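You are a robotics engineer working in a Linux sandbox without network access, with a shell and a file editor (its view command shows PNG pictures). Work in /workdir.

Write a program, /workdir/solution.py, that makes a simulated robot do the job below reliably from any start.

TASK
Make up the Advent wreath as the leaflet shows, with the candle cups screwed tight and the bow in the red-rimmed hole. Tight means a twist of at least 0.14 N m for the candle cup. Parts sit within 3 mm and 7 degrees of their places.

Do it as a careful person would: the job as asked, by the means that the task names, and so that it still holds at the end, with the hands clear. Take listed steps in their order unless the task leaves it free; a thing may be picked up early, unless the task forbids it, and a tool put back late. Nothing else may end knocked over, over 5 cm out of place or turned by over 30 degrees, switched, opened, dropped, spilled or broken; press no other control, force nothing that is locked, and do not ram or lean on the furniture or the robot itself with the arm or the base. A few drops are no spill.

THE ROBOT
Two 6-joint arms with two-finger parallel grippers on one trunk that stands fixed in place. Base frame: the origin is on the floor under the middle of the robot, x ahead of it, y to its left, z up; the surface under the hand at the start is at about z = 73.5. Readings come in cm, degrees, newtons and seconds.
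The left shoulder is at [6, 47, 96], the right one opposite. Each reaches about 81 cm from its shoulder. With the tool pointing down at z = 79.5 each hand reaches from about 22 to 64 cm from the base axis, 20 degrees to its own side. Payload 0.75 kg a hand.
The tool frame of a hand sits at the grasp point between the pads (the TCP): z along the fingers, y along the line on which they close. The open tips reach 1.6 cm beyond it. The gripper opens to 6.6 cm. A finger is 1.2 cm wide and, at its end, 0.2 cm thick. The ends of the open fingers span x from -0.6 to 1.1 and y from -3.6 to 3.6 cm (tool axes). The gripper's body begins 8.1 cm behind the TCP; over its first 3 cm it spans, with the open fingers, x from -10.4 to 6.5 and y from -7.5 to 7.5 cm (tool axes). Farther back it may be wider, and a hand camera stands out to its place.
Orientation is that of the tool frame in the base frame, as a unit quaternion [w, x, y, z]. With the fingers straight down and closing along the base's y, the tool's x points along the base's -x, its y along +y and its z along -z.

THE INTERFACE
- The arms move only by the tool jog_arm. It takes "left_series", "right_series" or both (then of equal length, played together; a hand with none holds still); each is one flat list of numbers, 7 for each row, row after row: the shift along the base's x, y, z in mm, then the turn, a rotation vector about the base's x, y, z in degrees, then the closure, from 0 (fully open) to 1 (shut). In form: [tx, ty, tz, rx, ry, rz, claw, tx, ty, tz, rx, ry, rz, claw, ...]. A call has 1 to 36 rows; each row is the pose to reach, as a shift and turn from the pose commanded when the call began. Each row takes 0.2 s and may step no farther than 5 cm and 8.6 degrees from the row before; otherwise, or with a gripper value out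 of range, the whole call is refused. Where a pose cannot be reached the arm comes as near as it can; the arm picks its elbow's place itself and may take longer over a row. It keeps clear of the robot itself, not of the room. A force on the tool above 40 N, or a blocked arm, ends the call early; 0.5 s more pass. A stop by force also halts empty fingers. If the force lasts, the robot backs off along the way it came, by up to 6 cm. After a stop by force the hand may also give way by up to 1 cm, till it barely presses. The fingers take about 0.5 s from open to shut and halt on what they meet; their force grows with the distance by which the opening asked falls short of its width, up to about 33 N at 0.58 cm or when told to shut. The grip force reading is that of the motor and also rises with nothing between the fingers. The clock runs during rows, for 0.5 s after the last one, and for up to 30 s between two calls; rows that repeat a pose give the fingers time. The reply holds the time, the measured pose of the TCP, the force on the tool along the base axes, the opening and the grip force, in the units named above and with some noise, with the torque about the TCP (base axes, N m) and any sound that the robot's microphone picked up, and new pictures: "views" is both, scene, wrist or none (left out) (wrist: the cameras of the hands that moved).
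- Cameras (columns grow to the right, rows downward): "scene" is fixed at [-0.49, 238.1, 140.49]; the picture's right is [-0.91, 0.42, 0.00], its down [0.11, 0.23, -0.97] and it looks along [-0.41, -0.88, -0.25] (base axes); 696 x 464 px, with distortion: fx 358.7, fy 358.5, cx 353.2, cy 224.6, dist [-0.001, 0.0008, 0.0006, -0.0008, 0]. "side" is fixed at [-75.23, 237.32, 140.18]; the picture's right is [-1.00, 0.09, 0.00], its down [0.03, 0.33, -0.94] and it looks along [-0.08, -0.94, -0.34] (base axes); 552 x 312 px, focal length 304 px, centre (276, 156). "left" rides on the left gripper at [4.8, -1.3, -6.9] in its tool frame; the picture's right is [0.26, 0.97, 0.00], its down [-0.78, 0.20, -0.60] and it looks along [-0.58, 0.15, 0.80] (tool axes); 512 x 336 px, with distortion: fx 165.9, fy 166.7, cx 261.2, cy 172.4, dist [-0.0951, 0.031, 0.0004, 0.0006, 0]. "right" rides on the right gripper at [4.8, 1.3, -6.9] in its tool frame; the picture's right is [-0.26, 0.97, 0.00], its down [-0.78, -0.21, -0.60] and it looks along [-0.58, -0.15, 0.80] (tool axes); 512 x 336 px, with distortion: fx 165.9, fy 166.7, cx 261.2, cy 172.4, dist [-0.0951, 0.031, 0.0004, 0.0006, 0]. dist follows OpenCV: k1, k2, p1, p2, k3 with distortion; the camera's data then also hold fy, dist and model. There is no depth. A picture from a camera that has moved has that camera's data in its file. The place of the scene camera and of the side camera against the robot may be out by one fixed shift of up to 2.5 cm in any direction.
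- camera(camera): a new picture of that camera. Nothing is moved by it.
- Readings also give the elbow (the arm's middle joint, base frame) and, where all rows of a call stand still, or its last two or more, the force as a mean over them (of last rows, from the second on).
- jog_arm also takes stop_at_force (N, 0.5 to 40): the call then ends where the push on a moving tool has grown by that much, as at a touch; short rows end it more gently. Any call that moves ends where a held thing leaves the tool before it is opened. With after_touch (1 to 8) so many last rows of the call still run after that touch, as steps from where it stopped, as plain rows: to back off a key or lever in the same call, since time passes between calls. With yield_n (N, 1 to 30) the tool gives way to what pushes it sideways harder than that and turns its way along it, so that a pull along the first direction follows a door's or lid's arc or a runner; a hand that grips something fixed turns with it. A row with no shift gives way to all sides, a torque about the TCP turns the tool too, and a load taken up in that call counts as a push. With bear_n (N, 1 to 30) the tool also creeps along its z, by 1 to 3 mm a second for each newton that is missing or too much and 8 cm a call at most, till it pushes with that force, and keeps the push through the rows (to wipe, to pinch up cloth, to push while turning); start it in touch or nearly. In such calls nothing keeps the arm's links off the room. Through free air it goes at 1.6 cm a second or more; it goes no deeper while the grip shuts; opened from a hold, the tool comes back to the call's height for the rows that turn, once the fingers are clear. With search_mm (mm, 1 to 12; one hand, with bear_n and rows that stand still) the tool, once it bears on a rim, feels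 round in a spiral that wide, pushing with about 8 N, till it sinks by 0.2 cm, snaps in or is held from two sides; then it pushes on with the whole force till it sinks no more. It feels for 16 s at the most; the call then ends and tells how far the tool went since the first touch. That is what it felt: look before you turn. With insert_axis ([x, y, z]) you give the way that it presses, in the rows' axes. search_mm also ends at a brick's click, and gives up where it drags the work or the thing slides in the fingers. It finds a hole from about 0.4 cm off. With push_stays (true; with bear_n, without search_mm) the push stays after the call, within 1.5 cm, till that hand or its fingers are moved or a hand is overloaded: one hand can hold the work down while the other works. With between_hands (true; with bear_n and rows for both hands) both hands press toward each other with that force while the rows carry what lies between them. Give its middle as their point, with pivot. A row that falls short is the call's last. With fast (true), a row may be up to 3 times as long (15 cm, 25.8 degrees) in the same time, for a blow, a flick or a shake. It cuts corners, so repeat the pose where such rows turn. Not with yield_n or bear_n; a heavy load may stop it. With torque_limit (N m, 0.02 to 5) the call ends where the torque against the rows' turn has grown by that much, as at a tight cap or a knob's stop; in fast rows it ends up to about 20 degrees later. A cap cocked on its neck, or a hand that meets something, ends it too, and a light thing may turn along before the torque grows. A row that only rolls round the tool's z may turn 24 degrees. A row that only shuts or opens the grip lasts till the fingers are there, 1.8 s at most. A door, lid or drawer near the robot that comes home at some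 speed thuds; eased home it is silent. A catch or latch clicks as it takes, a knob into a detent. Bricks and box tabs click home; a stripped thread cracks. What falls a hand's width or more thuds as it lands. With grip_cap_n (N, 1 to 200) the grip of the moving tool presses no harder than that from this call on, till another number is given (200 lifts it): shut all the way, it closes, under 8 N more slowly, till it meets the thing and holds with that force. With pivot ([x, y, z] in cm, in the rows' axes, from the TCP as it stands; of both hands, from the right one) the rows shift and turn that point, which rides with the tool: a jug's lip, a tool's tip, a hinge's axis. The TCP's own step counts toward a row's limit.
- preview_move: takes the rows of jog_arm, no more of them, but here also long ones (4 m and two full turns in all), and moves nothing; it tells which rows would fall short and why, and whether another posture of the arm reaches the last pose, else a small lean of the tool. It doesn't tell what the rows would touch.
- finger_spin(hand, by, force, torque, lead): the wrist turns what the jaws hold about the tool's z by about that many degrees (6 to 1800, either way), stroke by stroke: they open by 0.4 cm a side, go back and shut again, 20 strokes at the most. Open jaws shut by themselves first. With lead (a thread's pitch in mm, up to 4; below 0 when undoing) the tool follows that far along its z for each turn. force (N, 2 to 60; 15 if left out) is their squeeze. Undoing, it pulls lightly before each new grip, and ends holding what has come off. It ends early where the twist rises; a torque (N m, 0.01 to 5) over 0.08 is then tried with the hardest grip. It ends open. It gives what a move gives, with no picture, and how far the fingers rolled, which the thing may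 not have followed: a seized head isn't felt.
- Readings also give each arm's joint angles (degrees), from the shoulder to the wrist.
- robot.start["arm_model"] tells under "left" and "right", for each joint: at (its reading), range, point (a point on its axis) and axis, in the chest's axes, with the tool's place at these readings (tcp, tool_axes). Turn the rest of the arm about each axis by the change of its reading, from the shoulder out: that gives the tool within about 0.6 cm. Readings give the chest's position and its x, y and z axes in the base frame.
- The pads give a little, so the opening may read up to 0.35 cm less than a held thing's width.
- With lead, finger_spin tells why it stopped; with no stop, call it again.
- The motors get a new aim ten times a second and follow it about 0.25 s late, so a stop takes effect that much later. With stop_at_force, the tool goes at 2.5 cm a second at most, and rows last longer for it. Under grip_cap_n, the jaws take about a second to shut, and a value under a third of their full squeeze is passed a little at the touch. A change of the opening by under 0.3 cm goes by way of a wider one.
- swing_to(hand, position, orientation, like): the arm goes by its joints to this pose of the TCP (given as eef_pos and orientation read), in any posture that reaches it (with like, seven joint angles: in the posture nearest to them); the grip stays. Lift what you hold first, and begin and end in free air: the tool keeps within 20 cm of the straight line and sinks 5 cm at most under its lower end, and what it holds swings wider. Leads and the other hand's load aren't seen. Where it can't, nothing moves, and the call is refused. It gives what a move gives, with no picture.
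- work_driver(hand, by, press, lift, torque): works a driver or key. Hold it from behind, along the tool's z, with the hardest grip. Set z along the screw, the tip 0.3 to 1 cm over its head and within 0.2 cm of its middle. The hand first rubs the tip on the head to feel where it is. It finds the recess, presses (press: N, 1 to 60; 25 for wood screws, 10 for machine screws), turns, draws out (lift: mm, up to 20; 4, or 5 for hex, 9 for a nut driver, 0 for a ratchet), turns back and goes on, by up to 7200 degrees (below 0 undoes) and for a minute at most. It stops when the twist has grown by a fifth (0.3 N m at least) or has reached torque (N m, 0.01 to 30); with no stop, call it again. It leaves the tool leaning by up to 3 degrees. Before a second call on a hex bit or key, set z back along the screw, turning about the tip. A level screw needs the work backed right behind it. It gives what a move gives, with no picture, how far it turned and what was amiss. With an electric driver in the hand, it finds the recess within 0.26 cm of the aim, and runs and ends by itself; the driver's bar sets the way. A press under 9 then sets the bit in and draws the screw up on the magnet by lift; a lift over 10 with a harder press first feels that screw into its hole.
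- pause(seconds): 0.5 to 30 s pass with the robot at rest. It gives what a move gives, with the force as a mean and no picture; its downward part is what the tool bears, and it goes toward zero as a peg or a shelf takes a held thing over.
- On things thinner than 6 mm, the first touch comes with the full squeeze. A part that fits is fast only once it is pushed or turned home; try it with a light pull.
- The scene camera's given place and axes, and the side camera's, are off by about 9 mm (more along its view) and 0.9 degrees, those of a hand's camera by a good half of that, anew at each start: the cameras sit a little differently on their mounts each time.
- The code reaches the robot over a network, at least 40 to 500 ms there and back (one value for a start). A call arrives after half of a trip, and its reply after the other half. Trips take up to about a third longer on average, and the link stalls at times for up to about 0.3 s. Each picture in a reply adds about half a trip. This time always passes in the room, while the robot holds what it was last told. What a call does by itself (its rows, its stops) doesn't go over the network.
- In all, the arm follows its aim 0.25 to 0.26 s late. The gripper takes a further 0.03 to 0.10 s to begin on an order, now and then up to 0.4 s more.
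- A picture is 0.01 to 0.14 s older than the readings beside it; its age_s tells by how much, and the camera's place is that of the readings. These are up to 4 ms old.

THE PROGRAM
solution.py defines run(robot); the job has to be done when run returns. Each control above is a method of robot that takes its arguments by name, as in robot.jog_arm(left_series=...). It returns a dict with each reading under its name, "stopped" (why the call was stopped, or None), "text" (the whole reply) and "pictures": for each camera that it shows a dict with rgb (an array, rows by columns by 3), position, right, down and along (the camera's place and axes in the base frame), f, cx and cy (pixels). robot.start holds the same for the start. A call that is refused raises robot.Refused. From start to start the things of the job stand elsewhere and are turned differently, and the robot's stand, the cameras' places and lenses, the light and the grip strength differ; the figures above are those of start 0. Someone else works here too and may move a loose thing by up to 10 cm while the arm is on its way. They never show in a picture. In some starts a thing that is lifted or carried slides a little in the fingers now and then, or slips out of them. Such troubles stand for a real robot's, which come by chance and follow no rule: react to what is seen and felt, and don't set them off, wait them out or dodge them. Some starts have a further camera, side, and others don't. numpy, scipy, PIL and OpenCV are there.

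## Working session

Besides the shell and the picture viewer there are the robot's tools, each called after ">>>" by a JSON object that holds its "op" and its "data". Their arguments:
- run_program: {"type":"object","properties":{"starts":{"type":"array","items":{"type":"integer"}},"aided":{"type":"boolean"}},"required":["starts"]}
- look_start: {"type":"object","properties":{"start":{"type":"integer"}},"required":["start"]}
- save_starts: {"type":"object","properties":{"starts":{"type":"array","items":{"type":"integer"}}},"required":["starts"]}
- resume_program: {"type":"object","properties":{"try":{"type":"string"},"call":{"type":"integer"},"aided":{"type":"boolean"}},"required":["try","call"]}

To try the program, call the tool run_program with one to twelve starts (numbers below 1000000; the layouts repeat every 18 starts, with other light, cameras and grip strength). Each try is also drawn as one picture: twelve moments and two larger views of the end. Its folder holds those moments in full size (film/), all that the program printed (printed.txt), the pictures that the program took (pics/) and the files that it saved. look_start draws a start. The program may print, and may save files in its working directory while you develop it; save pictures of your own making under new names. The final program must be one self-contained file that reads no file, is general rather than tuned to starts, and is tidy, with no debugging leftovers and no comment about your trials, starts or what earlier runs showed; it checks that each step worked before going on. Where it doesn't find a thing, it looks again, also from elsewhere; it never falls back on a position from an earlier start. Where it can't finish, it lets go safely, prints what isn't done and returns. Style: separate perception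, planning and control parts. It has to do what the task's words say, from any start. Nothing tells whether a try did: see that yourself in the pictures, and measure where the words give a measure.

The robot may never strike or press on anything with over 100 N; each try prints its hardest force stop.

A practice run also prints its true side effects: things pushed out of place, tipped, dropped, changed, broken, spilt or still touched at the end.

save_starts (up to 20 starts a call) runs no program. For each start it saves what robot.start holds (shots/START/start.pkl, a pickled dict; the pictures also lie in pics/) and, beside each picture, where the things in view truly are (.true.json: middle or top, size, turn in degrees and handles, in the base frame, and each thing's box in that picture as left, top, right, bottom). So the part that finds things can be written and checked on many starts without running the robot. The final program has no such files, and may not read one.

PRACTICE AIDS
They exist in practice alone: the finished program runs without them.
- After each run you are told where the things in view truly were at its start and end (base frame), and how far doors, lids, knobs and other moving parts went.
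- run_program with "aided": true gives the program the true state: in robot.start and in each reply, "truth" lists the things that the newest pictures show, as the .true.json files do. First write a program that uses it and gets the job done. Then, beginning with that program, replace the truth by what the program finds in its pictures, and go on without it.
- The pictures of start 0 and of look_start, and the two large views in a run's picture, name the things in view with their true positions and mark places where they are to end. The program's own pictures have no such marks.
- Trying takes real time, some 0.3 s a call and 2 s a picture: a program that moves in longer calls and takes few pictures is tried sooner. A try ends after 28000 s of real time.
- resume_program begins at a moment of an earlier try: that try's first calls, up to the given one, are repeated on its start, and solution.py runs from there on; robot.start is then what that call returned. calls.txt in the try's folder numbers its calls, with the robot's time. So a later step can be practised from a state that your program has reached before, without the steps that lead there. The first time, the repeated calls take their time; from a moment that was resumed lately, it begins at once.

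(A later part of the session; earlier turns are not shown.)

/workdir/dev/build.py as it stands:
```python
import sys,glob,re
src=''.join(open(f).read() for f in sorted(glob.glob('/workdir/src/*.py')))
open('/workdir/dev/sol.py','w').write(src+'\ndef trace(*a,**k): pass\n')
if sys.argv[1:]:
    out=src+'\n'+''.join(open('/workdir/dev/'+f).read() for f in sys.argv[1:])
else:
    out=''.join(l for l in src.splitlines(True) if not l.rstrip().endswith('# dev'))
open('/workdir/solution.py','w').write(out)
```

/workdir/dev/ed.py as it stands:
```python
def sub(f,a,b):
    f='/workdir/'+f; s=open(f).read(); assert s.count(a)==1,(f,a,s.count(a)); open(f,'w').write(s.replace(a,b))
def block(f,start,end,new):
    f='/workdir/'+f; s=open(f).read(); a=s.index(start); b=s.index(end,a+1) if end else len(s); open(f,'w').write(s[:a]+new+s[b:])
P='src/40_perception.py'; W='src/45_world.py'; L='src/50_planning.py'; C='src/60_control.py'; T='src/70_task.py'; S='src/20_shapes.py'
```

```bash
cd /workdir/dev; python3 build.py; cp ../solution.py /tmp/final.py; python3 unused.py; awk 'length>120' ../solution.py | head; wc ../solution.py; grep -nE "^\s*#|\"\"\"" ../src/30_calibration.py ../src/40_perception.py | cut -d: -f3- | cut -c1-150; grep -nE "trace|open\(|pickle|truth|import " ../solution.py
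```

```text
unused const _
unused const _
1082         self.area = np.array([[self.TRUNK_FRONT + 1.3, self.centre[1] - 66], [self.centre[0] + 38, self.centre[1] + 62]])
        self.area = np.array([[self.TRUNK_FRONT + 1.3, self.centre[1] - 66], [self.centre[0] + 38, self.centre[1] + 62]])
  2574  15359 129247 ../solution.py
# ======================================================================
# Perception: the wreath, and the arms' true geometry measured against it
# ======================================================================
# Each site of the wreath: its bearing from the back as the leaflet draws it, and its mark.
    """Rims and washers: bright patches enclosed by green. Returns (pixel, kind) pairs."""
    """The pixel of a level disc's true centre, and the disc's widths along its two axes."""
    """Joint zero errors, camera mounts and the wreath's pose, fitted to the marks seen so far."""
        """What the true joint angles have more than the readings."""
        """Give a view the camera's and the tool's true pose."""
        """Take the nominal mount from the first view of a hand and sharpen the joint readings of each."""
        """Flat picture coordinates of points and their change with joints, own parameters and the points."""
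        """Residuals in pixels of one view's marks, their Jacobian and that by the joints alone."""
        """Weights that allow for each view's own small joint slack and for stray marks."""
        """Match marks to sites by their pattern alone. Returns site index -> mark index."""
        """Use the marks in a view of the bare wreath. Returns how many were used."""
# ======================================================================
# Perception: the parts, by matching their outlines in several views
# ======================================================================
    """Redness, and green against magenta, which shadows leave unchanged."""
    """Texture in every direction at once, which straight edges lack."""
    """How much each pixel looks like each material."""
    """An image's values at any array of pixels; zero outside it."""
    """A camera's white balance, from the board inside the wreath, and its sharpness, from the wreath's needles."""
    """The same view with the convex hulls of some sets of points struck from what it can see."""
    """The view with its material maps, and a mask of what its own fingers leave clear."""
    """Outline pixels of many poses of a shape, their outward step per cm, their pieces and their lengths."""
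    """For each outline point: how well the picture supports it (about -1 to 1), and its weight.
    The end that goes into a hole counts stem times as much."""
    """Total support of many poses of a shape, in cm of outline."""
    """Mean support along the outline that the views show; less if they show little of it."""
    """Improve guesses by mixing the best; score(guesses, reach) looks ever closer. Returns the best and its score."""
    """The pose of a part that the views and a prior support most, starting from guesses. Returns it and its score."""
    """A view of a part near a point, less the rivals that hide it or that it can't be told from."""
    """A part near a given point and among some rivals, which lies anyhow or stands upright, maybe in a hole."""
    """An upright part at about its seat."""
    """A part in the fingers, within about a spread (cm) of where it is expected. The flat pads set a cup or a candle
    straight between them, and a cup seldom shifts along its axis or leans."""
    """The shift across the line of sight that lays a known part on its picture, and how well it then fits."""
    """How much the views agree that points are of each material, and how many views' worth see them."""
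    """The nearest views that show all round a point, from different sides."""
    """Kinds and points at which the views agree on a part's material, with some spare ones for false alarms."""
    """Loose parts that the world doesn't know yet; wanted counts how many of each kind there may be."""
    """Bring some loose parts up to date where the views show them well, and drop those that are gone."""
    """How well a view shows some points or, with tool poses, how well like views from there would."""
    """How much views along some sights add to earlier ones, given as what they showed and their sights."""
    """How much some points' surroundings look as if a part lay there that the world doesn't know."""
    """The shift and turn of the wreath, within given bounds, that lay its marks and parts on the views."""
    """Where the green ring lies, however far it was moved."""
9:import collections
10:import copy
11:import functools
12:import itertools
14:import cv2
15:import numpy as np
16:from scipy import ndimage
17:from scipy.sparse.csgraph import dijkstra
18:from scipy.spatial.distance import cdist
19:from scipy.spatial.transform import Rotation
```

```bash
cd /workdir/dev; python3 - <<'E'
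from ed import *
sub(W,"        self.area = np.array([[self.TRUNK_FRONT + 1.3, self.centre[1] - 66], [self.centre[0] + 38, self.centre[1] + 62]])\n","        self.area = np.array([[self.TRUNK_FRONT + 1.3, self.centre[1] - 66], self.centre[:2] + [38, 62]])\n")
E
python3 build.py; cp ../solution.py /tmp/final.py; python3 unused.py; awk 'length>120' ../solution.py | wc -l; grep -n "copy\." ../solution.py | head -3; python3 -c "import ast;ast.parse(open('/workdir/solution.py').read())"; python3 build.py tr.py; OMP_NUM_THREADS=1 timeout 400 python3 dry.py 60 028_start54 2>&1 | tail -3; python3 build.py; md5sum ../solution.py; rm -rf src_031; cp -r ../src src_031
```

```text
unused const _
unused const _
0
739:    view = copy.copy(view)
The wreath is made up.
sim time 2770
/tmp/w/dry_start60/dev.log
cc1b38929de95ea01b088490d1ec0ec5  ../solution.py
```

```bash
cd /workdir; md5sum solution.py; grep -c "trace" solution.py; tail -4 solution.py; ls runs | sed 's/.*start//' | sort -nu | tail -12 | tr '\n' ' '
```

```text
cc1b38929de95ea01b088490d1ec0ec5  solution.py
0


def run(robot):
    Job(robot).make_up()
108 109 110 111 202 204 205 207 209 210 213 216 
```

>>> {"op": "run_program", "data": {"starts": [300,301,302,303,304,305,306,307,308,309,310,311], "aided": false}}

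```text
start 300: the program ran to its end; ended at 2699 s after 1031 calls; force stops 0; side effects: none; picture: runs/031_start300/film.png
truly, at the start (base frame, cm): pink candle middle [53.6, 31.2, 81.2], turned -90.0 degrees; purple candle middle [53.6, 42.4, 81.2], turned -90.0 degrees; purple candle middle [53.6, 36.8, 81.2], turned -90.0 degrees; purple candle middle [53.6, 25.6, 81.2], turned -90.0 degrees; pine cone pick middle [64.9, -35.1, 75.9], turned -156.0 degrees; pine cone pick middle [50.0, -25.8, 75.9], turned 3.0 degrees; pine cone pick middle [31.2, -17.3, 75.9], turned 141.0 degrees; red bauble pick middle [56.6, -14.1, 75.6], turned 19.0 degrees; red bauble pick middle [54.7, -37.5, 75.6], turned 31.0 degrees; gold bauble pick middle [34.7, -10.0, 75.6], turned 80.0 degrees; gold bauble pick middle [22.7, -7.6, 75.6], turned 86.0 degrees; bow pick middle [27.6, -28.7, 77.0], turned 145.0 degrees; candle cup middle [31.1, 26.4, 76.0], turned 148.0 degrees; candle cup middle [45.4, 43.2, 76.0], turned -57.0 degrees; candle cup middle [36.9, 37.4, 76.0], turned -166.0 degrees; candle cup middle [63.3, 39.2, 76.0], turned -132.0 degrees
truly, at the end (base frame, cm): pink candle middle [32.3, -3.1, 85.1], turned 47.0 degrees; purple candle middle [49.3, -3.4, 85.1], turned 2.0 degrees; purple candle middle [49.7, 13.6, 85.1], turned 77.0 degrees; purple candle middle [32.7, 13.9, 85.1], turned -151.0 degrees; pine cone pick middle [36.2, -5.8, 78.4], turned 35.0 degrees; pine cone pick middle [45.3, -6.0, 78.4], turned 127.0 degrees; pine cone pick middle [36.7, 16.4, 78.4], turned -107.0 degrees; pine cone pick middle [45.7, 16.2, 78.4], turned 35.0 degrees; red bauble pick middle [41.3, 17.2, 78.1], turned 17.0 degrees; red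 bauble pick middle [40.7, -6.7, 78.1], turned -111.0 degrees; gold bauble pick middle [52.7, 7.5, 78.1], turned -103.0 degrees; gold bauble pick middle [52.7, 2.5, 78.1], turned -105.0 degrees; bow pick middle [29.0, 5.5, 77.8], turned 122.0 degrees; candle cup middle [32.3, -3.1, 79.1], turned -66.0 degrees; candle cup middle [49.3, -3.4, 79.1], turned 165.0 degrees; candle cup middle [49.6, 13.5, 79.1], turned -164.0 degrees
Trying the cup again: stopped in row 9 (left hand): the held thing left the tool; the commanded pose is now the measured one
Trying the gold again: no way to put the gold down
The wreath is made up.

start 301: the program ran to its end; ended at 24842 s after 8514 calls; force stops 49, the hardest at 66 N; side effects: adv cone1 on the floor; adv cone2 on the floor; adv red1 on the floor; adv gold0 on the floor; picture: runs/031_start301/film.png
truly, at the start (base frame, cm): pink candle middle [53.6, 26.2, 81.2], turned -90.0 degrees; purple candle middle [53.6, 37.4, 81.2], turned -90.0 degrees; purple candle middle [53.6, 31.8, 81.2], turned -90.0 degrees; purple candle middle [53.6, 20.6, 81.2], turned -90.0 degrees; pine cone pick middle [49.8, -39.6, 75.9], turned -57.0 degrees; pine cone pick middle [36.6, -40.3, 75.9], turned -67.0 degrees; pine cone pick middle [40.1, -49.4, 75.0], turned 132.0 degrees; pine cone pick middle [34.2, -20.1, 75.9], turned 24.0 degrees; red bauble pick middle [57.8, -24.2, 75.6], turned 179.0 degrees; red bauble pick middle [39.1, -39.0, 75.6], turned 138.0 degrees; gold bauble pick middle [27.1, -16.1, 75.6], turned 122.0 degrees; gold bauble pick middle [73.6, -40.2, 75.6], turned -31.0 degrees; bow pick middle [62.7, -25.4, 76.2], turned -119.0 degrees; candle cup middle [62.8, 40.1, 76.0], turned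 -62.0 degrees; candle cup middle [29.0, 29.6, 76.0], turned -166.0 degrees; candle cup middle [46.2, 28.6, 76.0], turned 120.0 degrees
truly, at the end (base frame, cm): pink candle middle [53.2, 27.1, 81.2], turned -92.0 degrees; purple candle middle [35.3, -43.8, 80.0], turned -27.0 degrees; purple candle middle [7.2, 16.7, 5.6], turned -109.0 degrees; purple candle middle [32.3, -49.3, 76.7], turned 3.0 degrees; pine cone pick middle [36.9, -37.6, 76.2], turned 9.0 degrees; pine cone pick middle [36.4, -16.0, 75.9], turned 142.0 degrees; red bauble pick middle [58.0, -25.1, 75.6], turned 106.0 degrees; gold bauble pick middle [28.2, -32.7, 80.2], turned -159.0 degrees; bow pick middle [38.8, -54.0, 78.6], turned 115.0 degrees; candle cup middle [34.8, -32.4, 81.9], turned -19.0 degrees; candle cup middle [43.9, -46.7, 81.2], turned -171.0 degrees; candle cup middle [29.7, -55.6, 78.8], turned 138.0 degrees; candle cup middle [20.6, -41.3, 79.4], turned -177.0 degrees; fir ring middle [32.5, -43.7, 77.6], turned 32.0 degrees
hing left the tool; the commanded pose is now the measured one
Trying the purple again: the purple is no longer there
Trying the purple again: the purple is no longer there
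Trying the purple again: the purple is no longer there
Trying the purple again: the site is not to be seen
Trying the purple again: the purple has moved
Trying the purple again: the site is not to be seen
Trying the purple again: the purple has moved
Trying the purple again: the purple has moved
Trying the purple again: the purple has moved
Trying the purple again: the site is not to be seen
Trying the purple again: the site is not to be seen
Trying the purple again: the purple has moved
Trying the purple again: no way to move the left arm
Trying the purple again: the purple has moved
Trying the purple again: no way to move the left arm
Trying the purple again: no way to move the left arm
Trying the purple again: no way to move the left arm
Trying the purple again: no way to move the left arm
Trying the purple again: the purple is no longer there
Trying the purple again: the right arm fell short
Trying the purple again: stopped in row 9 (right hand): the held thing left the tool; the commanded pose is now the measured one
Trying the purple again: no way to move the left arm
Trying the purple again: no way to move the left arm
Trying the purple again: no way to move the left arm
Trying the purple again: no way to move the left arm
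Trying the purple again: no way to move the left arm
Trying the purple again: no way to move the left arm
Trying the purple again: no way to move the left arm
Trying the purple again: no way to move the left arm
Trying the purple again: no way to move the left arm
Trying the purple again: no way to move the left arm
Trying the purple again: no way to move the left arm
Trying the purple again: no way to move the left arm
Trying the purple again: no way to move the left arm
Trying the purple again: no way to move the left arm
Trying the purple again: no way to move the left arm
Trying the purple again: no way to move the left arm
Trying the purple again: no way to move the left arm
Trying the purple again: the purple has moved
Trying the purple again: the purple has moved
Trying the purple again: no way to move the left arm
Not done: cup at -135 degrees, cone at -68 degrees, cone at -112 degrees, cone at 68 degrees, cone at 112 degrees, gold at 12 degrees, red at 90 degrees, purple at -45 degrees, purple at 45 degrees, pink at -135 degrees, purple at 135 degrees

start 302: the program ran to its end; ended at 2401 s after 928 calls; force stops 0; side effects: none; picture: runs/031_start302/film.png
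truly, at the start (base frame, cm): pink candle middle [53.6, 26.2, 81.2], turned -90.0 degrees; purple candle middle [53.6, 37.4, 81.2], turned -90.0 degrees; purple candle middle [53.6, 31.8, 81.2], turned -90.0 degrees; purple candle middle [53.6, 20.6, 81.2], turned -90.0 degrees; pine cone pick middle [57.0, -54.0, 75.3], turned -96.0 degrees; pine cone pick middle [39.7, -16.2, 76.2], turned -22.0 degrees; pine cone pick middle [57.3, -48.5, 75.3], turned 60.0 degrees; pine cone pick middle [61.2, -26.4, 75.9], turned -83.0 degrees; red bauble pick middle [50.3, -16.3, 75.6], turned -25.0 degrees; red bauble pick middle [51.7, -37.4, 77.3], turned -1.0 degrees; gold bauble pick middle [56.5, -25.3, 75.6], turned 18.0 degrees; gold bauble pick middle [50.2, -50.2, 74.7], turned -69.0 degrees; bow pick middle [27.6, -25.0, 77.0], turned 179.0 degrees; candle cup middle [30.5, 38.1, 76.0], turned 66.0 degrees; candle cup middle [30.2, 18.5, 76.0], turned -88.0 degrees; candle cup middle [26.8, 25.2, 76.0], turned 52.0 degrees
truly, at the end (base frame, cm): pink candle middle [32.1, -8.3, 85.1], turned -15.0 degrees; purple candle middle [49.0, -8.8, 85.1], turned -43.0 degrees; purple candle middle [49.5, 8.1, 85.1], turned 61.0 degrees; purple candle middle [32.5, 8.7, 85.1], turned -166.0 degrees; pine cone pick middle [35.9, -11.1, 78.4], turned -124.0 degrees; pine cone pick middle [36.6, 11.1, 78.4], turned -171.0 degrees; pine cone pick middle [44.9, -11.3, 78.4], turned 102.0 degrees; pine cone pick middle [45.6, 10.9, 78.4], turned -128.0 degrees; red bauble pick middle [41.1, 11.9, 78.1], turned -85.0 degrees; red bauble pick middle [40.4, -12.1, 78.1], turned -48.0 degrees; gold bauble pick middle [52.6, 2.1, 78.1], turned 142.0 degrees; gold bauble pick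 middle [52.4, -3.0, 78.1], turned 144.0 degrees; bow pick middle [28.8, 0.3, 77.8], turned -166.0 degrees; candle cup middle [32.0, -8.3, 79.1], turned -99.0 degrees; candle cup middle [32.5, 8.6, 79.1], turned -111.0 degrees; candle cup middle [49.0, -8.8, 79.1], turned 178.0 degrees
Trying the cup again: the cup is no longer there
Trying the cone again: the cone has moved
The wreath is made up.

start 303: the program ran to its end; ended at 2711 s after 847 calls; force stops 0; side effects: none; picture: runs/031_start303/film.png
truly, at the start (base frame, cm): pink candle middle [53.6, 26.2, 81.2], turned -90.0 degrees; purple candle middle [53.6, 37.4, 81.2], turned -90.0 degrees; purple candle middle [53.6, 31.8, 81.2], turned -90.0 degrees; purple candle middle [53.6, 20.6, 81.2], turned -90.0 degrees; pine cone pick middle [53.6, -19.9, 78.0], turned -90.0 degrees; pine cone pick middle [38.6, -31.9, 75.9], turned 128.0 degrees; pine cone pick middle [46.8, -54.5, 75.3], turned 98.0 degrees; pine cone pick middle [57.2, -46.3, 75.0], turned -156.0 degrees; red bauble pick middle [48.3, -40.6, 75.6], turned -122.0 degrees; red bauble pick middle [73.7, -34.1, 75.6], turned 0.0 degrees; gold bauble pick middle [27.4, -11.7, 75.6], turned -156.0 degrees; gold bauble pick middle [40.5, -55.8, 74.7], turned -96.0 degrees; bow pick middle [33.9, -36.2, 77.0], turned -176.0 degrees; candle cup middle [29.8, 33.4, 76.0], turned -167.0 degrees; candle cup middle [35.2, 43.0, 76.0], turned 147.0 degrees; candle cup middle [31.1, 22.8, 76.0], turned 105.0 degrees
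truly, at the end (base frame, cm): pink candle middle [32.2, -8.0, 85.1], turned -13.0 degrees; purple candle middle [49.1, -8.1, 85.1], turned -41.0 degrees; purple candle middle [49.1, 8.9, 85.1], turned 63.0 degrees; purple candle middle [32.1, 8.9, 85.1], turned -166.0 degrees; pine cone pick middle [45.1, -10.7, 78.4], turned 150.0 degrees; pine cone pick middle [45.1, 11.6, 78.4], turned 18.0 degrees; pine cone pick middle [36.1, 11.6, 78.4], turned -169.0 degrees; pine cone pick middle [36.1, -10.7, 78.4], turned -91.0 degrees; red bauble pick middle [40.6, -11.6, 78.1], turned -93.0 degrees; red bauble pick middle [40.6, 12.4, 78.1], turned -150.0 degrees; gold bauble pick middle [52.4, -2.1, 78.1], turned -67.0 degrees; gold bauble pick middle [52.3, 2.9, 78.1], turned -116.0 degrees; bow pick middle [28.6, 0.4, 77.8], turned 64.0 degrees; candle cup middle [32.1, 8.9, 79.1], turned -144.0 degrees; candle cup middle [32.1, -8.0, 79.1], turned -168.0 degrees; candle cup middle [49.1, 8.9, 79.1], turned -134.0 degrees
The wreath is made up.

start 304: the program ran to its end; ended at 2474 s after 970 calls; force stops 0; side effects: none; picture: runs/031_start304/film.png
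truly, at the start (base frame, cm): pink candle middle [53.6, 16.2, 81.2], turned -90.0 degrees; purple candle middle [53.6, 27.4, 81.2], turned -90.0 degrees; purple candle middle [53.6, 21.8, 81.2], turned -90.0 degrees; purple candle middle [53.6, 10.6, 81.2], turned -90.0 degrees; pine cone pick middle [60.1, -49.4, 75.9], turned 146.0 degrees; pine cone pick middle [48.2, -34.5, 75.9], turned -34.0 degrees; pine cone pick middle [31.1, -40.3, 75.9], turned -147.0 degrees; pine cone pick middle [57.9, -35.2, 75.9], turned -12.0 degrees; red bauble pick middle [50.2, -29.0, 75.6], turned 108.0 degrees; red bauble pick middle [74.0, -46.5, 75.6], turned -1.0 degrees; gold bauble pick middle [37.3, -32.5, 75.6], turned -83.0 degrees; gold bauble pick middle [34.2, -47.9, 75.6], turned 123.0 degrees; bow pick middle [31.5, -45.7, 76.3], turned 100.0 degrees; candle cup middle [63.5, 28.1, 76.0], turned -99.0 degrees; candle cup middle [27.8, 23.7, 76.0], turned 153.0 degrees; candle cup middle [35.1, 32.8, 76.0], turned 129.0 degrees
truly, at the end (base frame, cm): pink candle middle [32.2, -18.4, 85.1], turned -30.0 degrees; purple candle middle [49.2, -18.8, 85.1], turned 119.0 degrees; purple candle middle [49.5, -1.8, 85.1], turned 31.0 degrees; purple candle middle [32.6, -1.4, 85.1], turned -135.0 degrees; pine cone pick middle [45.1, -21.3, 78.4], turned -70.0 degrees; pine cone pick middle [45.6, 0.9, 78.4], turned 128.0 degrees; pine cone pick middle [36.1, -21.1, 78.4], turned 79.0 degrees; pine cone pick middle [36.6, 1.1, 78.4], turned -139.0 degrees; red bauble pick middle [41.1, 1.9, 78.1], turned 70.0 degrees; gold bauble pick middle [52.6, -7.8, 78.1], turned 67.0 degrees; gold bauble pick middle [52.5, -12.9, 78.1], turned 121.0 degrees; bow pick middle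 [28.9, -9.8, 77.8], turned 138.0 degrees; candle cup middle [32.6, -1.4, 79.1], turned -143.0 degrees; candle cup middle [49.5, -1.8, 79.1], turned 42.0 degrees; candle cup middle [32.2, -18.4, 79.1], turned -116.0 degrees; candle cup middle [49.1, -18.8, 79.1], turned 161.0 degrees
Trying the gold again: no way to move the left arm
The wreath is made up.

start 305: the program ran to its end; ended at 2670 s after 1013 calls; force stops 0; side effects: none; picture: runs/031_start305/film.png
truly, at the start (base frame, cm): pink candle middle [53.6, 26.2, 81.2], turned -90.0 degrees; purple candle middle [53.6, 37.4, 81.2], turned -90.0 degrees; purple candle middle [53.6, 31.8, 81.2], turned -90.0 degrees; purple candle middle [53.6, 20.6, 81.2], turned -90.0 degrees; pine cone pick middle [39.9, -38.8, 75.9], turned -14.0 degrees; pine cone pick middle [52.5, -43.1, 75.6], turned 65.0 degrees; pine cone pick middle [32.5, -39.2, 75.9], turned 81.0 degrees; pine cone pick middle [38.3, -20.8, 75.9], turned -145.0 degrees; red bauble pick middle [56.8, -41.2, 75.6], turned -35.0 degrees; red bauble pick middle [38.3, -36.7, 76.8], turned -166.0 degrees; gold bauble pick middle [56.7, -37.6, 76.5], turned 74.0 degrees; gold bauble pick middle [39.6, -24.7, 75.6], turned -107.0 degrees; bow pick middle [46.3, -43.3, 77.0], turned 177.0 degrees; candle cup middle [41.7, 19.4, 76.0], turned -105.0 degrees; candle cup middle [28.3, 25.1, 76.0], turned 38.0 degrees; candle cup middle [33.1, 39.8, 76.0], turned -113.0 degrees
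truly, at the end (base frame, cm): pink candle middle [32.1, -8.2, 85.1], turned -3.0 degrees; purple candle middle [49.1, -8.3, 85.1], turned -44.0 degrees; purple candle middle [49.2, 8.7, 85.1], turned 63.0 degrees; purple candle middle [32.2, 8.8, 85.1], turned -149.0 degrees; pine cone pick middle [36.2, 11.4, 78.4], turned -135.0 degrees; pine cone pick middle [45.1, -10.9, 78.4], turned -27.0 degrees; pine cone pick middle [45.2, 11.4, 78.4], turned 165.0 degrees; pine cone pick middle [36.1, -10.9, 78.4], turned 60.0 degrees; red bauble pick middle [40.6, -11.8, 78.1], turned -59.0 degrees; red bauble pick middle [40.7, 12.2, 78.1], turned -117.0 degrees; gold bauble pick middle [52.4, 2.7, 78.1], turned 161.0 degrees; gold bauble pick middle [52.4, -2.3, 78.1], turned 64.0 degrees; bow pick middle [28.7, 0.3, 77.8], turned 31.0 degrees; candle cup middle [32.2, 8.8, 79.1], turned -164.0 degrees; candle cup middle [32.1, -8.2, 79.1], turned 132.0 degrees; candle cup middle [49.1, -8.3, 79.1], turned -24.0 degrees
Trying the cup again: the cup is no longer there
Trying the cup again: the cup is no longer there
The wreath is made up.

start 306: the program ran to its end; ended at 2552 s after 944 calls; force stops 0; side effects: none; picture: runs/031_start306/film.png
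truly, at the start (base frame, cm): pink candle middle [53.6, 21.2, 81.2], turned -90.0 degrees; purple candle middle [53.6, 32.4, 81.2], turned -90.0 degrees; purple candle middle [53.6, 26.8, 81.2], turned -90.0 degrees; purple candle middle [53.6, 15.6, 81.2], turned -90.0 degrees; pine cone pick middle [29.9, -22.6, 75.9], turned -63.0 degrees; pine cone pick middle [59.0, -34.2, 75.9], turned 48.0 degrees; pine cone pick middle [36.3, -57.5, 75.0], turned 36.0 degrees; pine cone pick middle [37.9, -21.2, 75.9], turned 105.0 degrees; red bauble pick middle [63.8, -41.1, 75.6], turned 0.0 degrees; red bauble pick middle [47.2, -38.3, 75.6], turned -129.0 degrees; gold bauble pick middle [69.9, -34.8, 75.6], turned 13.0 degrees; gold bauble pick middle [37.1, -54.9, 75.3], turned 67.0 degrees; bow pick middle [29.2, -33.8, 77.0], turned 162.0 degrees; candle cup middle [40.5, 35.7, 76.0], turned -146.0 degrees; candle cup middle [37.5, 23.2, 76.0], turned -84.0 degrees; candle cup middle [38.0, 14.2, 76.0], turned 171.0 degrees
truly, at the end (base frame, cm): pink candle middle [32.4, -13.4, 85.1], turned -14.0 degrees; purple candle middle [49.4, -13.4, 85.1], turned 134.0 degrees; purple candle middle [49.4, 3.6, 85.1], turned 15.0 degrees; purple candle middle [32.3, 3.5, 85.1], turned -151.0 degrees; pine cone pick middle [36.5, -16.0, 78.4], turned 62.0 degrees; pine cone pick middle [45.4, 6.2, 78.4], turned 95.0 degrees; pine cone pick middle [36.3, 6.2, 78.4], turned -169.0 degrees; red bauble pick middle [40.9, -17.0, 78.1], turned -137.0 degrees; red bauble pick middle [40.9, 7.0, 78.1], turned 5.0 degrees; gold bauble pick middle [52.6, -2.4, 78.1], turned 180.0 degrees; bow pick middle [28.9, -5.0, 77.8], turned -151.0 degrees; candle cup middle [49.3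, 3.6, 79.1], turned -57.0 degrees; candle cup middle [32.4, -13.4, 79.1], turned 0.0 degrees; candle cup middle [49.4, -13.4, 79.1], turned -56.0 degrees; candle cup middle [32.4, 3.5, 79.1], turned 105.0 degrees; fir ring middle [40.9, -4.9, 76.3], turned -90.0 degrees
Trying the cup again: the cup is no longer there
Trying the bow again: the bow can't be put in as it is held
Trying the red again: the fingers can't get at the red
The wreath is made up.

start 307: the program ran to its end; ended at 2372 s after 915 calls; force stops 0; side effects: none; picture: runs/031_start307/film.png
truly, at the start (base frame, cm): pink candle middle [53.6, 31.2, 81.2], turned -90.0 degrees; purple candle middle [53.6, 42.4, 81.2], turned -90.0 degrees; purple candle middle [53.6, 36.8, 81.2], turned -90.0 degrees; purple candle middle [53.6, 25.6, 81.2], turned -90.0 degrees; pine cone pick middle [50.0, -34.3, 75.9], turned 135.0 degrees; pine cone pick middle [54.4, -38.3, 75.6], turned 63.0 degrees; pine cone pick middle [58.4, -40.1, 75.0], turned 35.0 degrees; red bauble pick middle [36.4, -28.3, 75.6], turned 164.0 degrees; red bauble pick middle [42.2, -16.4, 77.3], turned -5.0 degrees; gold bauble pick middle [47.8, -30.5, 75.6], turned -62.0 degrees; gold bauble pick middle [66.9, -38.0, 75.4], turned -68.0 degrees; bow pick middle [30.9, -14.5, 77.0], turned 78.0 degrees; candle cup middle [50.7, 50.8, 75.3], turned 111.0 degrees; candle cup middle [26.3, 42.5, 76.0], turned 174.0 degrees; candle cup middle [26.9, 34.6, 76.0], turned 126.0 degrees; candle cup middle [44.1, 46.7, 76.0], turned 79.0 degrees
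truly, at the end (base frame, cm): pink candle middle [32.8, -3.6, 85.1], turned 46.0 degrees; purple candle middle [49.7, -3.7, 85.1], turned 1.0 degrees; purple candle middle [49.8, 13.3, 85.1], turned 76.0 degrees; purple candle middle [32.9, 13.4, 85.1], turned -148.0 degrees; pine cone pick middle [45.9, 15.9, 78.4], turned -30.0 degrees; pine cone pick middle [36.7, -6.2, 78.4], turned 120.0 degrees; pine cone pick middle [36.9, 16.0, 78.4], turned -90.0 degrees; pine cone pick middle [45.7, -6.3, 78.4], turned -34.0 degrees; red bauble pick middle [41.4, 16.8, 78.1], turned 145.0 degrees; red bauble pick middle [41.2, -7.1, 78.1], turned -63.0 degrees; gold bauble pick middle [53.0, 7.3, 78.1], turned -116.0 degrees; gold bauble pick middle [53.0, 2.3, 78.1], turned -145.0 degrees; bow pick middle [29.3, 4.9, 77.8], turned -171.0 degrees; candle cup middle [32.9, 13.4, 79.1], turned -174.0 degrees; candle cup middle [32.7, -3.6, 79.1], turned -111.0 degrees; candle cup middle [49.8, 13.3, 79.1], turned -168.0 degrees
The wreath is made up.

start 308: the program ran to its end; ended at 2898 s after 1083 calls; force stops 0; side effects: none; picture: runs/031_start308/film.png
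truly, at the start (base frame, cm): pink candle middle [53.6, 26.2, 81.2], turned -90.0 degrees; purple candle middle [53.6, 37.4, 81.2], turned -90.0 degrees; purple candle middle [53.6, 31.8, 81.2], turned -90.0 degrees; purple candle middle [53.6, 20.6, 81.2], turned -90.0 degrees; pine cone pick middle [56.7, -30.1, 76.2], turned -26.0 degrees; pine cone pick middle [42.4, -50.9, 75.3], turned 43.0 degrees; pine cone pick middle [28.2, -28.9, 75.9], turned -5.0 degrees; pine cone pick middle [38.3, -53.3, 75.0], turned 158.0 degrees; red bauble pick middle [49.3, -24.9, 75.6], turned 129.0 degrees; gold bauble pick middle [47.0, -23.4, 77.0], turned 172.0 degrees; gold bauble pick middle [34.5, -55.8, 74.7], turned -53.0 degrees; bow pick middle [37.1, -23.5, 76.2], turned -103.0 degrees; candle cup middle [32.5, 30.4, 76.0], turned 159.0 degrees; candle cup middle [29.1, 38.6, 76.0], turned -49.0 degrees; candle cup middle [58.3, 36.8, 76.0], turned 103.0 degrees; candle cup middle [56.5, 49.9, 75.1], turned -91.0 degrees
truly, at the end (base frame, cm): pink candle middle [32.2, -8.2, 85.1], turned -1.0 degrees; purple candle middle [49.2, -8.3, 85.1], turned -44.0 degrees; purple candle middle [49.3, 8.7, 85.1], turned 60.0 degrees; purple candle middle [32.4, 8.8, 85.1], turned -163.0 degrees; pine cone pick middle [36.3, 11.4, 78.4], turned -141.0 degrees; pine cone pick middle [45.4, 11.4, 78.4], turned -56.0 degrees; pine cone pick middle [45.2, -10.9, 78.4], turned -88.0 degrees; pine cone pick middle [36.2, -10.8, 78.4], turned -126.0 degrees; red bauble pick middle [40.9, 12.2, 78.1], turned -78.0 degrees; red bauble pick middle [40.7, -11.8, 78.1], turned -102.0 degrees; gold bauble pick middle [52.5, -2.3, 78.1], turned 61.0 degrees; bow pick middle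 [28.8, 0.4, 77.8], turned 51.0 degrees; candle cup middle [49.3, 8.7, 79.1], turned 20.0 degrees; candle cup middle [32.2, -8.1, 79.1], turned 41.0 degrees; candle cup middle [32.3, 8.8, 79.1], turned -87.0 degrees; candle cup middle [49.2, -8.3, 79.1], turned -176.0 degrees
Trying the cup again: the fingers missed the cup
Trying the cup again: the cup has moved
Trying the cup again: the cup is no longer there
Trying the gold again: the gold is no longer there
Trying the gold again: the gold is no longer there
The wreath is made up.

start 309: the program ran to its end; ended at 2548 s after 901 calls; force stops 0; side effects: none; picture: runs/031_start309/film.png
truly, at the start (base frame, cm): pink candle middle [53.6, 26.2, 81.2], turned -90.0 degrees; purple candle middle [53.6, 37.4, 81.2], turned -90.0 degrees; purple candle middle [53.6, 31.8, 81.2], turned -90.0 degrees; purple candle middle [53.6, 20.6, 81.2], turned -90.0 degrees; pine cone pick middle [56.1, -42.4, 76.2], turned 89.0 degrees; pine cone pick middle [39.0, -19.5, 75.9], turned -108.0 degrees; pine cone pick middle [59.5, -55.8, 75.0], turned 72.0 degrees; pine cone pick middle [46.5, -52.7, 75.0], turned -175.0 degrees; red bauble pick middle [49.6, -29.9, 76.0], turned -111.0 degrees; red bauble pick middle [59.7, -30.4, 75.6], turned 102.0 degrees; gold bauble pick middle [50.1, -24.3, 75.6], turned 93.0 degrees; gold bauble pick middle [40.9, -34.4, 76.4], turned -128.0 degrees; bow pick middle [35.4, -31.7, 76.2], turned -62.0 degrees; candle cup middle [28.2, 22.4, 76.0], turned 119.0 degrees; candle cup middle [40.4, 45.7, 75.3], turned -152.0 degrees; candle cup middle [47.3, 25.1, 76.0], turned -149.0 degrees
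truly, at the end (base frame, cm): pink candle middle [32.2, -8.4, 85.1], turned 0.0 degrees; purple candle middle [49.2, -8.6, 85.1], turned -29.0 degrees; purple candle middle [49.5, 8.3, 85.1], turned 78.0 degrees; purple candle middle [32.5, 8.6, 85.1], turned -165.0 degrees; pine cone pick middle [36.5, 11.2, 78.4], turned -125.0 degrees; pine cone pick middle [45.1, -11.2, 78.4], turned 75.0 degrees; pine cone pick middle [36.2, -11.0, 78.4], turned -41.0 degrees; pine cone pick middle [45.5, 11.1, 78.4], turned -102.0 degrees; red bauble pick middle [41.0, 12.0, 78.1], turned -133.0 degrees; red bauble pick middle [40.6, -12.0, 78.1], turned -47.0 degrees; gold bauble pick middle [52.5, -2.7, 78.1], turned -145.0 degrees; gold bauble pick middle [52.6, 2.3, 78.1], turned -170.0 degrees; bow pick middle [28.8, 0.2, 77.8], turned -32.0 degrees; candle cup middle [49.2, -8.6, 79.1], turned -115.0 degrees; candle cup middle [32.2, -8.4, 79.1], turned 66.0 degrees; candle cup middle [32.5, 8.6, 79.1], turned -75.0 degrees
Trying the gold again: the gold can't be put in as it is held
The wreath is made up.

start 310: the program ran to its end; ended at 2747 s after 975 calls; force stops 0; side effects: none; picture: runs/031_start310/film.png
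truly, at the start (base frame, cm): pink candle middle [53.6, 31.2, 81.2], turned -90.0 degrees; purple candle middle [53.6, 42.4, 81.2], turned -90.0 degrees; purple candle middle [53.6, 36.8, 81.2], turned -90.0 degrees; purple candle middle [53.6, 25.6, 81.2], turned -90.0 degrees; pine cone pick middle [50.3, -48.9, 75.0], turned 167.0 degrees; pine cone pick middle [39.1, -38.0, 76.2], turned -61.0 degrees; pine cone pick middle [39.8, -26.7, 76.2], turned 69.0 degrees; pine cone pick middle [65.4, -28.1, 75.9], turned 102.0 degrees; red bauble pick middle [46.6, -27.2, 75.6], turned 130.0 degrees; red bauble pick middle [29.8, -27.8, 75.6], turned 139.0 degrees; gold bauble pick middle [46.3, -11.0, 75.6], turned 162.0 degrees; gold bauble pick middle [57.9, -32.1, 75.6], turned 89.0 degrees; bow pick middle [29.3, -23.9, 76.2], turned -31.0 degrees; candle cup middle [40.3, 31.6, 76.0], turned -91.0 degrees; candle cup middle [32.0, 42.6, 76.0], turned -137.0 degrees; candle cup middle [42.6, 43.8, 76.0], turned 66.0 degrees
truly, at the end (base frame, cm): pink candle middle [32.3, -3.0, 85.1], turned 46.0 degrees; purple candle middle [49.2, -3.5, 85.1], turned -15.0 degrees; purple candle middle [49.7, 13.5, 85.1], turned 78.0 degrees; purple candle middle [32.7, 13.9, 85.1], turned -151.0 degrees; pine cone pick middle [36.2, -5.7, 78.4], turned 91.0 degrees; pine cone pick middle [45.2, -6.0, 78.4], turned -60.0 degrees; pine cone pick middle [36.8, 16.5, 78.4], turned -45.0 degrees; pine cone pick middle [45.8, 16.3, 78.4], turned -10.0 degrees; red bauble pick middle [41.3, 17.3, 78.1], turned 161.0 degrees; red bauble pick middle [40.6, -6.7, 78.1], turned -80.0 degrees; gold bauble pick middle [52.8, 7.5, 78.1], turned -173.0 degrees; gold bauble pick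 middle [52.6, 2.4, 78.1], turned 162.0 degrees; bow pick middle [29.0, 5.6, 77.8], turned 141.0 degrees; candle cup middle [49.2, -3.4, 79.1], turned -91.0 degrees; candle cup middle [32.7, 14.0, 79.1], turned -131.0 degrees; candle cup middle [49.7, 13.5, 79.1], turned 45.0 degrees
Trying the cup again: the cup has moved
Trying the cup again: the fingers missed the cup
The wreath is made up.

start 311: the program ran to its end; ended at 2609 s after 922 calls; force stops 0; side effects: none; picture: runs/031_start311/film.png
truly, at the start (base frame, cm): pink candle middle [53.6, 26.2, 81.2], turned -90.0 degrees; purple candle middle [53.6, 37.4, 81.2], turned -90.0 degrees; purple candle middle [53.6, 31.8, 81.2], turned -90.0 degrees; purple candle middle [53.6, 20.6, 81.2], turned -90.0 degrees; pine cone pick middle [55.3, -37.8, 78.0], turned -79.0 degrees; pine cone pick middle [48.8, -38.7, 75.9], turned 170.0 degrees; pine cone pick middle [45.6, -42.6, 75.8], turned 36.0 degrees; red bauble pick middle [37.7, -24.2, 75.6], turned 98.0 degrees; red bauble pick middle [36.6, -29.5, 75.6], turned 159.0 degrees; gold bauble pick middle [36.7, -34.2, 75.6], turned 75.0 degrees; gold bauble pick middle [60.1, -22.9, 75.6], turned 34.0 degrees; bow pick middle [47.5, -22.0, 76.2], turned -131.0 degrees; candle cup middle [40.3, 26.9, 76.0], turned -89.0 degrees; candle cup middle [27.1, 33.1, 76.0], turned 28.0 degrees; candle cup middle [34.3, 41.3, 76.0], turned 176.0 degrees; candle cup middle [62.9, 28.0, 76.0], turned -8.0 degrees
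truly, at the end (base frame, cm): pink candle middle [31.9, -8.2, 85.1], turned -16.0 degrees; purple candle middle [48.8, -8.8, 85.1], turned 4.0 degrees; purple candle middle [49.4, 8.2, 85.1], turned 62.0 degrees; purple candle middle [32.4, 8.8, 85.1], turned -165.0 degrees; pine cone pick middle [36.5, 11.2, 78.4], turned 165.0 degrees; pine cone pick middle [45.4, 11.0, 78.4], turned 170.0 degrees; pine cone pick middle [35.7, -11.0, 78.4], turned -23.0 degrees; pine cone pick middle [44.7, -11.3, 78.4], turned 90.0 degrees; red bauble pick middle [41.0, 11.9, 78.1], turned -168.0 degrees; red bauble pick middle [40.2, -12.0, 78.1], turned -117.0 degrees; gold bauble pick middle [52.2, -2.9, 78.1], turned 111.0 degrees; gold bauble pick middle [52.4, 2.0, 78.1], turned -157.0 degrees; bow pick middle [28.6, 0.4, 77.8], turned 11.0 degrees; candle cup middle [48.8, -8.8, 79.1], turned 72.0 degrees; candle cup middle [31.8, -8.2, 79.1], turned -121.0 degrees; candle cup middle [49.4, 8.2, 79.1], turned -90.0 degrees
Trying the cup again: the cup is no longer there
Trying the cone again: the cone has moved
Trying the cone again: the fingers can't get at the cone
The wreath is made up.
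```

```bash
cd /workdir/runs/031_start301; ls | head; wc -l printed.txt calls.txt; head -42 printed.txt | cut -c1-130 | cat -n; head -3 calls.txt | cut -c1-250; grep -niE "force|stop|thud" calls.txt | head -8 | cut -c1-220; grep -h "END calls" ../030_start*/dev.log | cut -c1-60; cd ..; stat -c '%y %n' 031_start*/film.png | cut -c12-19,36-
```

```text
calls.txt
film
film.png
pics
printed.txt
solution.py
   256 printed.txt
  8514 calls.txt
  8770 total
     1	Trying the cup again: the fingers missed the cup
     2	Trying the cup again: the cup is no longer there
     3	Trying the cup again: stopped in row 11 (right hand): the held thing left the tool; the commanded pose is now the measured one
     4	Trying the cup again: stopped in row 10 (right hand): the held thing left the tool; the commanded pose is now the measured one
     5	Trying the cup again: stopped in row 10 (left hand): the held thing left the tool; the commanded pose is now the measured one
     6	Trying the cup again: the cup can't be put in as it is held
     7	Trying the cup again: stopped in row 8 (right hand): the force on the tool passed its limit at 40 N (the readings are from after t
     8	Trying the cup again: the cup slipped out
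     9	Trying the cup again: stopped in row 9 (right hand): the held thing left the tool; the commanded pose is now the measured one
    10	Trying the cup again: stopped in row 9 (right hand): the held thing left the tool; the commanded pose is now the measured one
    11	Trying the cup again: stopped in row 6 (right hand): the held thing left the tool; the commanded pose is now the measured one
    12	Trying the cup again: stopped in row 6 (right hand): the held thing left the tool; the commanded pose is now the measured one
    13	Trying the cup again: stopped in row 7 (right hand): the held thing left the tool; the commanded pose is now the measured one
    14	Trying the cup again: the fingers missed the cup
    15	Trying the cup again: the fingers missed the cup
    16	Trying the bow again: stopped in row 9 (right hand): the arm was blocked (hand on something outside); the commanded pose is now th
    17	Trying the cone again: the cone is no longer there
    18	Trying the cone again: no way to move the left arm
    19	Trying the cone again: the site is not to be seen
    20	Trying the cone again: no way to move the left arm
    21	Trying the cone again: no way to move the left arm
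    22	Trying the cone again: the site is not to be seen
    23	Trying the cone again: stopped in row 6 (right hand): the held thing left the tool; the commanded pose is now the measured one
    24	Trying the cone again: the site is not to be seen
    25	Trying the cone again: the site is not to be seen
    26	Trying the cone again: the site is not to be seen
    27	Trying the cone again: the site is not to be seen
    28	Trying the cone again: the cone has moved
    29	Trying the cone again: the site is not to be seen
    30	Trying the cone again: the site is not to be seen
    31	Trying the cone again: the site is not to be seen
    32	Trying the cone again: no way to move the left arm
    33	Trying the cone again: the site is not to be seen
    34	Trying the cone again: the site is not to be seen
    35	Trying the cone again: the site is not to be seen
    36	Trying the cone again: the site is not to be seen
    37	Trying the cone again: the right arm fell short
    38	Trying the cone again: the site is not to be seen
    39	Trying the cone again: the site is not to be seen
    40	Trying the cone again: the site is not to be seen
    41	Trying the cone again: the site is not to be seen
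    42	Trying the cone again: the right arm fell short
1 1.8 s jog_arm
2 3.6 s jog_arm
3 8.1 s jog_arm
[842] END calls 842 pics 176 wall 2636 cpu 143 
[804] END calls 804 pics 176 wall 2569 cpu 148 
[1225] END calls 1225 pics 421 wall 3848 cpu 505 
[1331] END calls 1331 pics 387 wall 3704 cpu 271 
[956] END calls 956 pics 245 wall 2935 cpu 181 
[953] END calls 953 pics 192 wall 2728 cpu 161 
[1225] END calls 1225 pics 343 wall 3482 cpu 255 
[940] END calls 940 pics 213 wall 2796 cpu 189 
[932] END calls 932 pics 211 wall 2857 cpu 176 
[965] END calls 965 pics 199 wall 2954 cpu 169 
[937] END calls 937 pics 211 wall 3038 cpu 171 
[969] END calls 969 pics 215 wall 2957 cpu 184 
00:00:00 031_start300/film.png
00:00:00 031_start301/film.png
00:00:00 031_start302/film.png
00:00:00 031_start303/film.png
00:00:00 031_start304/film.png
00:00:00 031_start305/film.png
00:00:00 031_start306/film.png
00:00:00 031_start307/film.png
00:00:00 031_start308/film.png
00:00:00 031_start309/film.png
00:00:00 031_start310/film.png
00:00:00 031_start311/film.png
```

View /workdir/runs/031_start301/film.png

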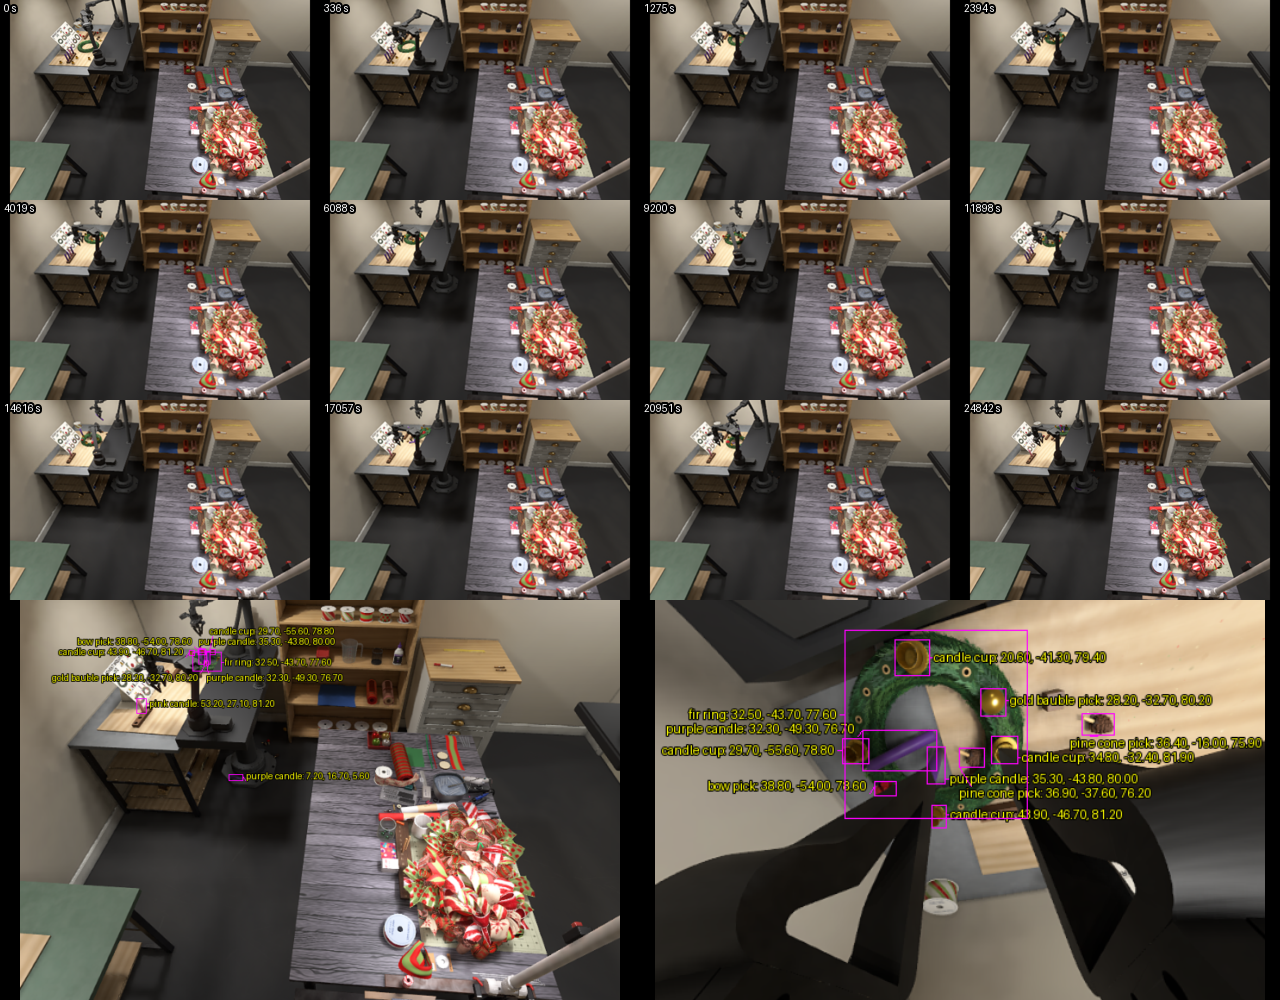

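```bash
cd /workdir/runs; for b in 020 021 022 023 024 025 027 028; do echo -n "$b n=$(ls -d ${b}_* | wc -l): "; grep -h "END calls" ${b}_*/dev.log 2>/dev/null | awk '{printf "%d/%ds ",$4,$8}' | cut -c1-110; echo; done; cd 031_start301; ls pics | grep -c png; ls pics | grep png | awk -F_ '{printf "%s%s ",$1+0,substr($2,1,1)}' | tr ' ' '\n' | sort -n | awk '$1+0>38 && $1+0<520' | tr '\n' ' ' | cut -c1-900
```

```text
020 n=1: 503/1194s 

021 n=5: 78/136s 43/177s 88/401s 80/485s 156/637s 

022 n=9: 329/1733s 136/1036s 123/878s 95/586s 180/893s 197/985s 265/1154s 188/914s 270/1336s 

023 n=10: 255/1423s 318/1509s 233/1051s 309/1542s 255/1279s 411/1834s 389/1686s 338/1573s 520/2231s 411/1816s 

024 n=12: 132/860s 127/776s 126/750s 127/751s 126/759s 123/783s 114/809s 120/729s 149/885s 124/739s 130/805s 147/941s 

025 n=12: 865/2516s 1029/3178s 876/2826s 1013/3065s 1256/3633s 920/2906s 1065/3396s 837/2469s 861/3038s 1150/3325s 1140/

027 n=12: 887/2739s 960/2949s 975/2943s 947/2868s 937/3095s 892/2597s 900/2866s 912/2663s 918/2753s 837/2674s 1005/3358s

028 n=12: 1014/3341s 1316/3847s 1007/3397s 868/2871s 997/3302s 959/3280s 932/3195s 854/2942s 921/2942s 890/3048s 1014/34

3108
39l 41l 45l 48r 49r 51r 52r 54r 55r 57r 59r 62r 63r 65r 69l 71l 74l 79l 95r 97r 98r 108l 108r 196r 199l 201l 203l 213l 213r 300l 301l 302l 304l 313l 313r 336r 337r 340l 341l 342l 344l 346r 347r 348r 349r 350r 352l 354r 355r 356r 358r 359r 360r 361r 362r 363r 371r 372r 373r 375r 376r 377r 378r 380r 387r 388r 391r 392r 394l 396l 398l 405l 406l 407l 409l 410l 411l 413l 418l 429r 431r 433r 442l 442r 446l 446r 451l 452l 453l 454l 456l 458r 459r 471r 472r 473r 474r 475r 480r 482r 487r 488r 489r 490r 491r 492r 493r 494r 495r 497r 506l 507l 509r 510r 511r 512r 513r 514r 515r 516r 517r 518r 519r 
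```

```bash
cd /workdir/runs/031_start301; python3 - <<'E'
import cv2,glob,numpy as np
ims=[]
for n,s in ((313,'r'),(336,'r'),(337,'r'),(347,'r'),(361,'r'),(363,'r'),(372,'r'),(378,'r'),(380,'r'),(392,'r'),(396,'l'),(411,'l')):
    f=[g for g in glob.glob('pics/*_%s*.png'%s) if int(g.split('/')[1].split('_')[0])==n][0]
    im=cv2.resize(cv2.imread(f),(400,262)); cv2.putText(im,'%d%s'%(n,s),(5,20),0,0.7,(0,255,255),2); ims.append(im)
cv2.imwrite('/workdir/view/a.png',np.vstack([np.hstack(ims[i:i+4]) for i in (0,4,8)]))
E
sed -n 313,338p calls.txt | awk '{printf "%s:%s ",$1,$2}'
```

```text
313:958.9 314:960.7 315:962.1 316:964.0 317:966.9 318:969.8 319:971.3 320:973.5 321:976.7 322:979.2 323:983.6 324:986.5 325:990.6 326:1002.7 327:1008.6 328:1011.9 329:1015.8 330:1017.8 331:1019.3 332:1021.1 333:1023.9 334:1025.6 335:1027.8 336:1030.6 337:1033.0 338:1035.9 
```

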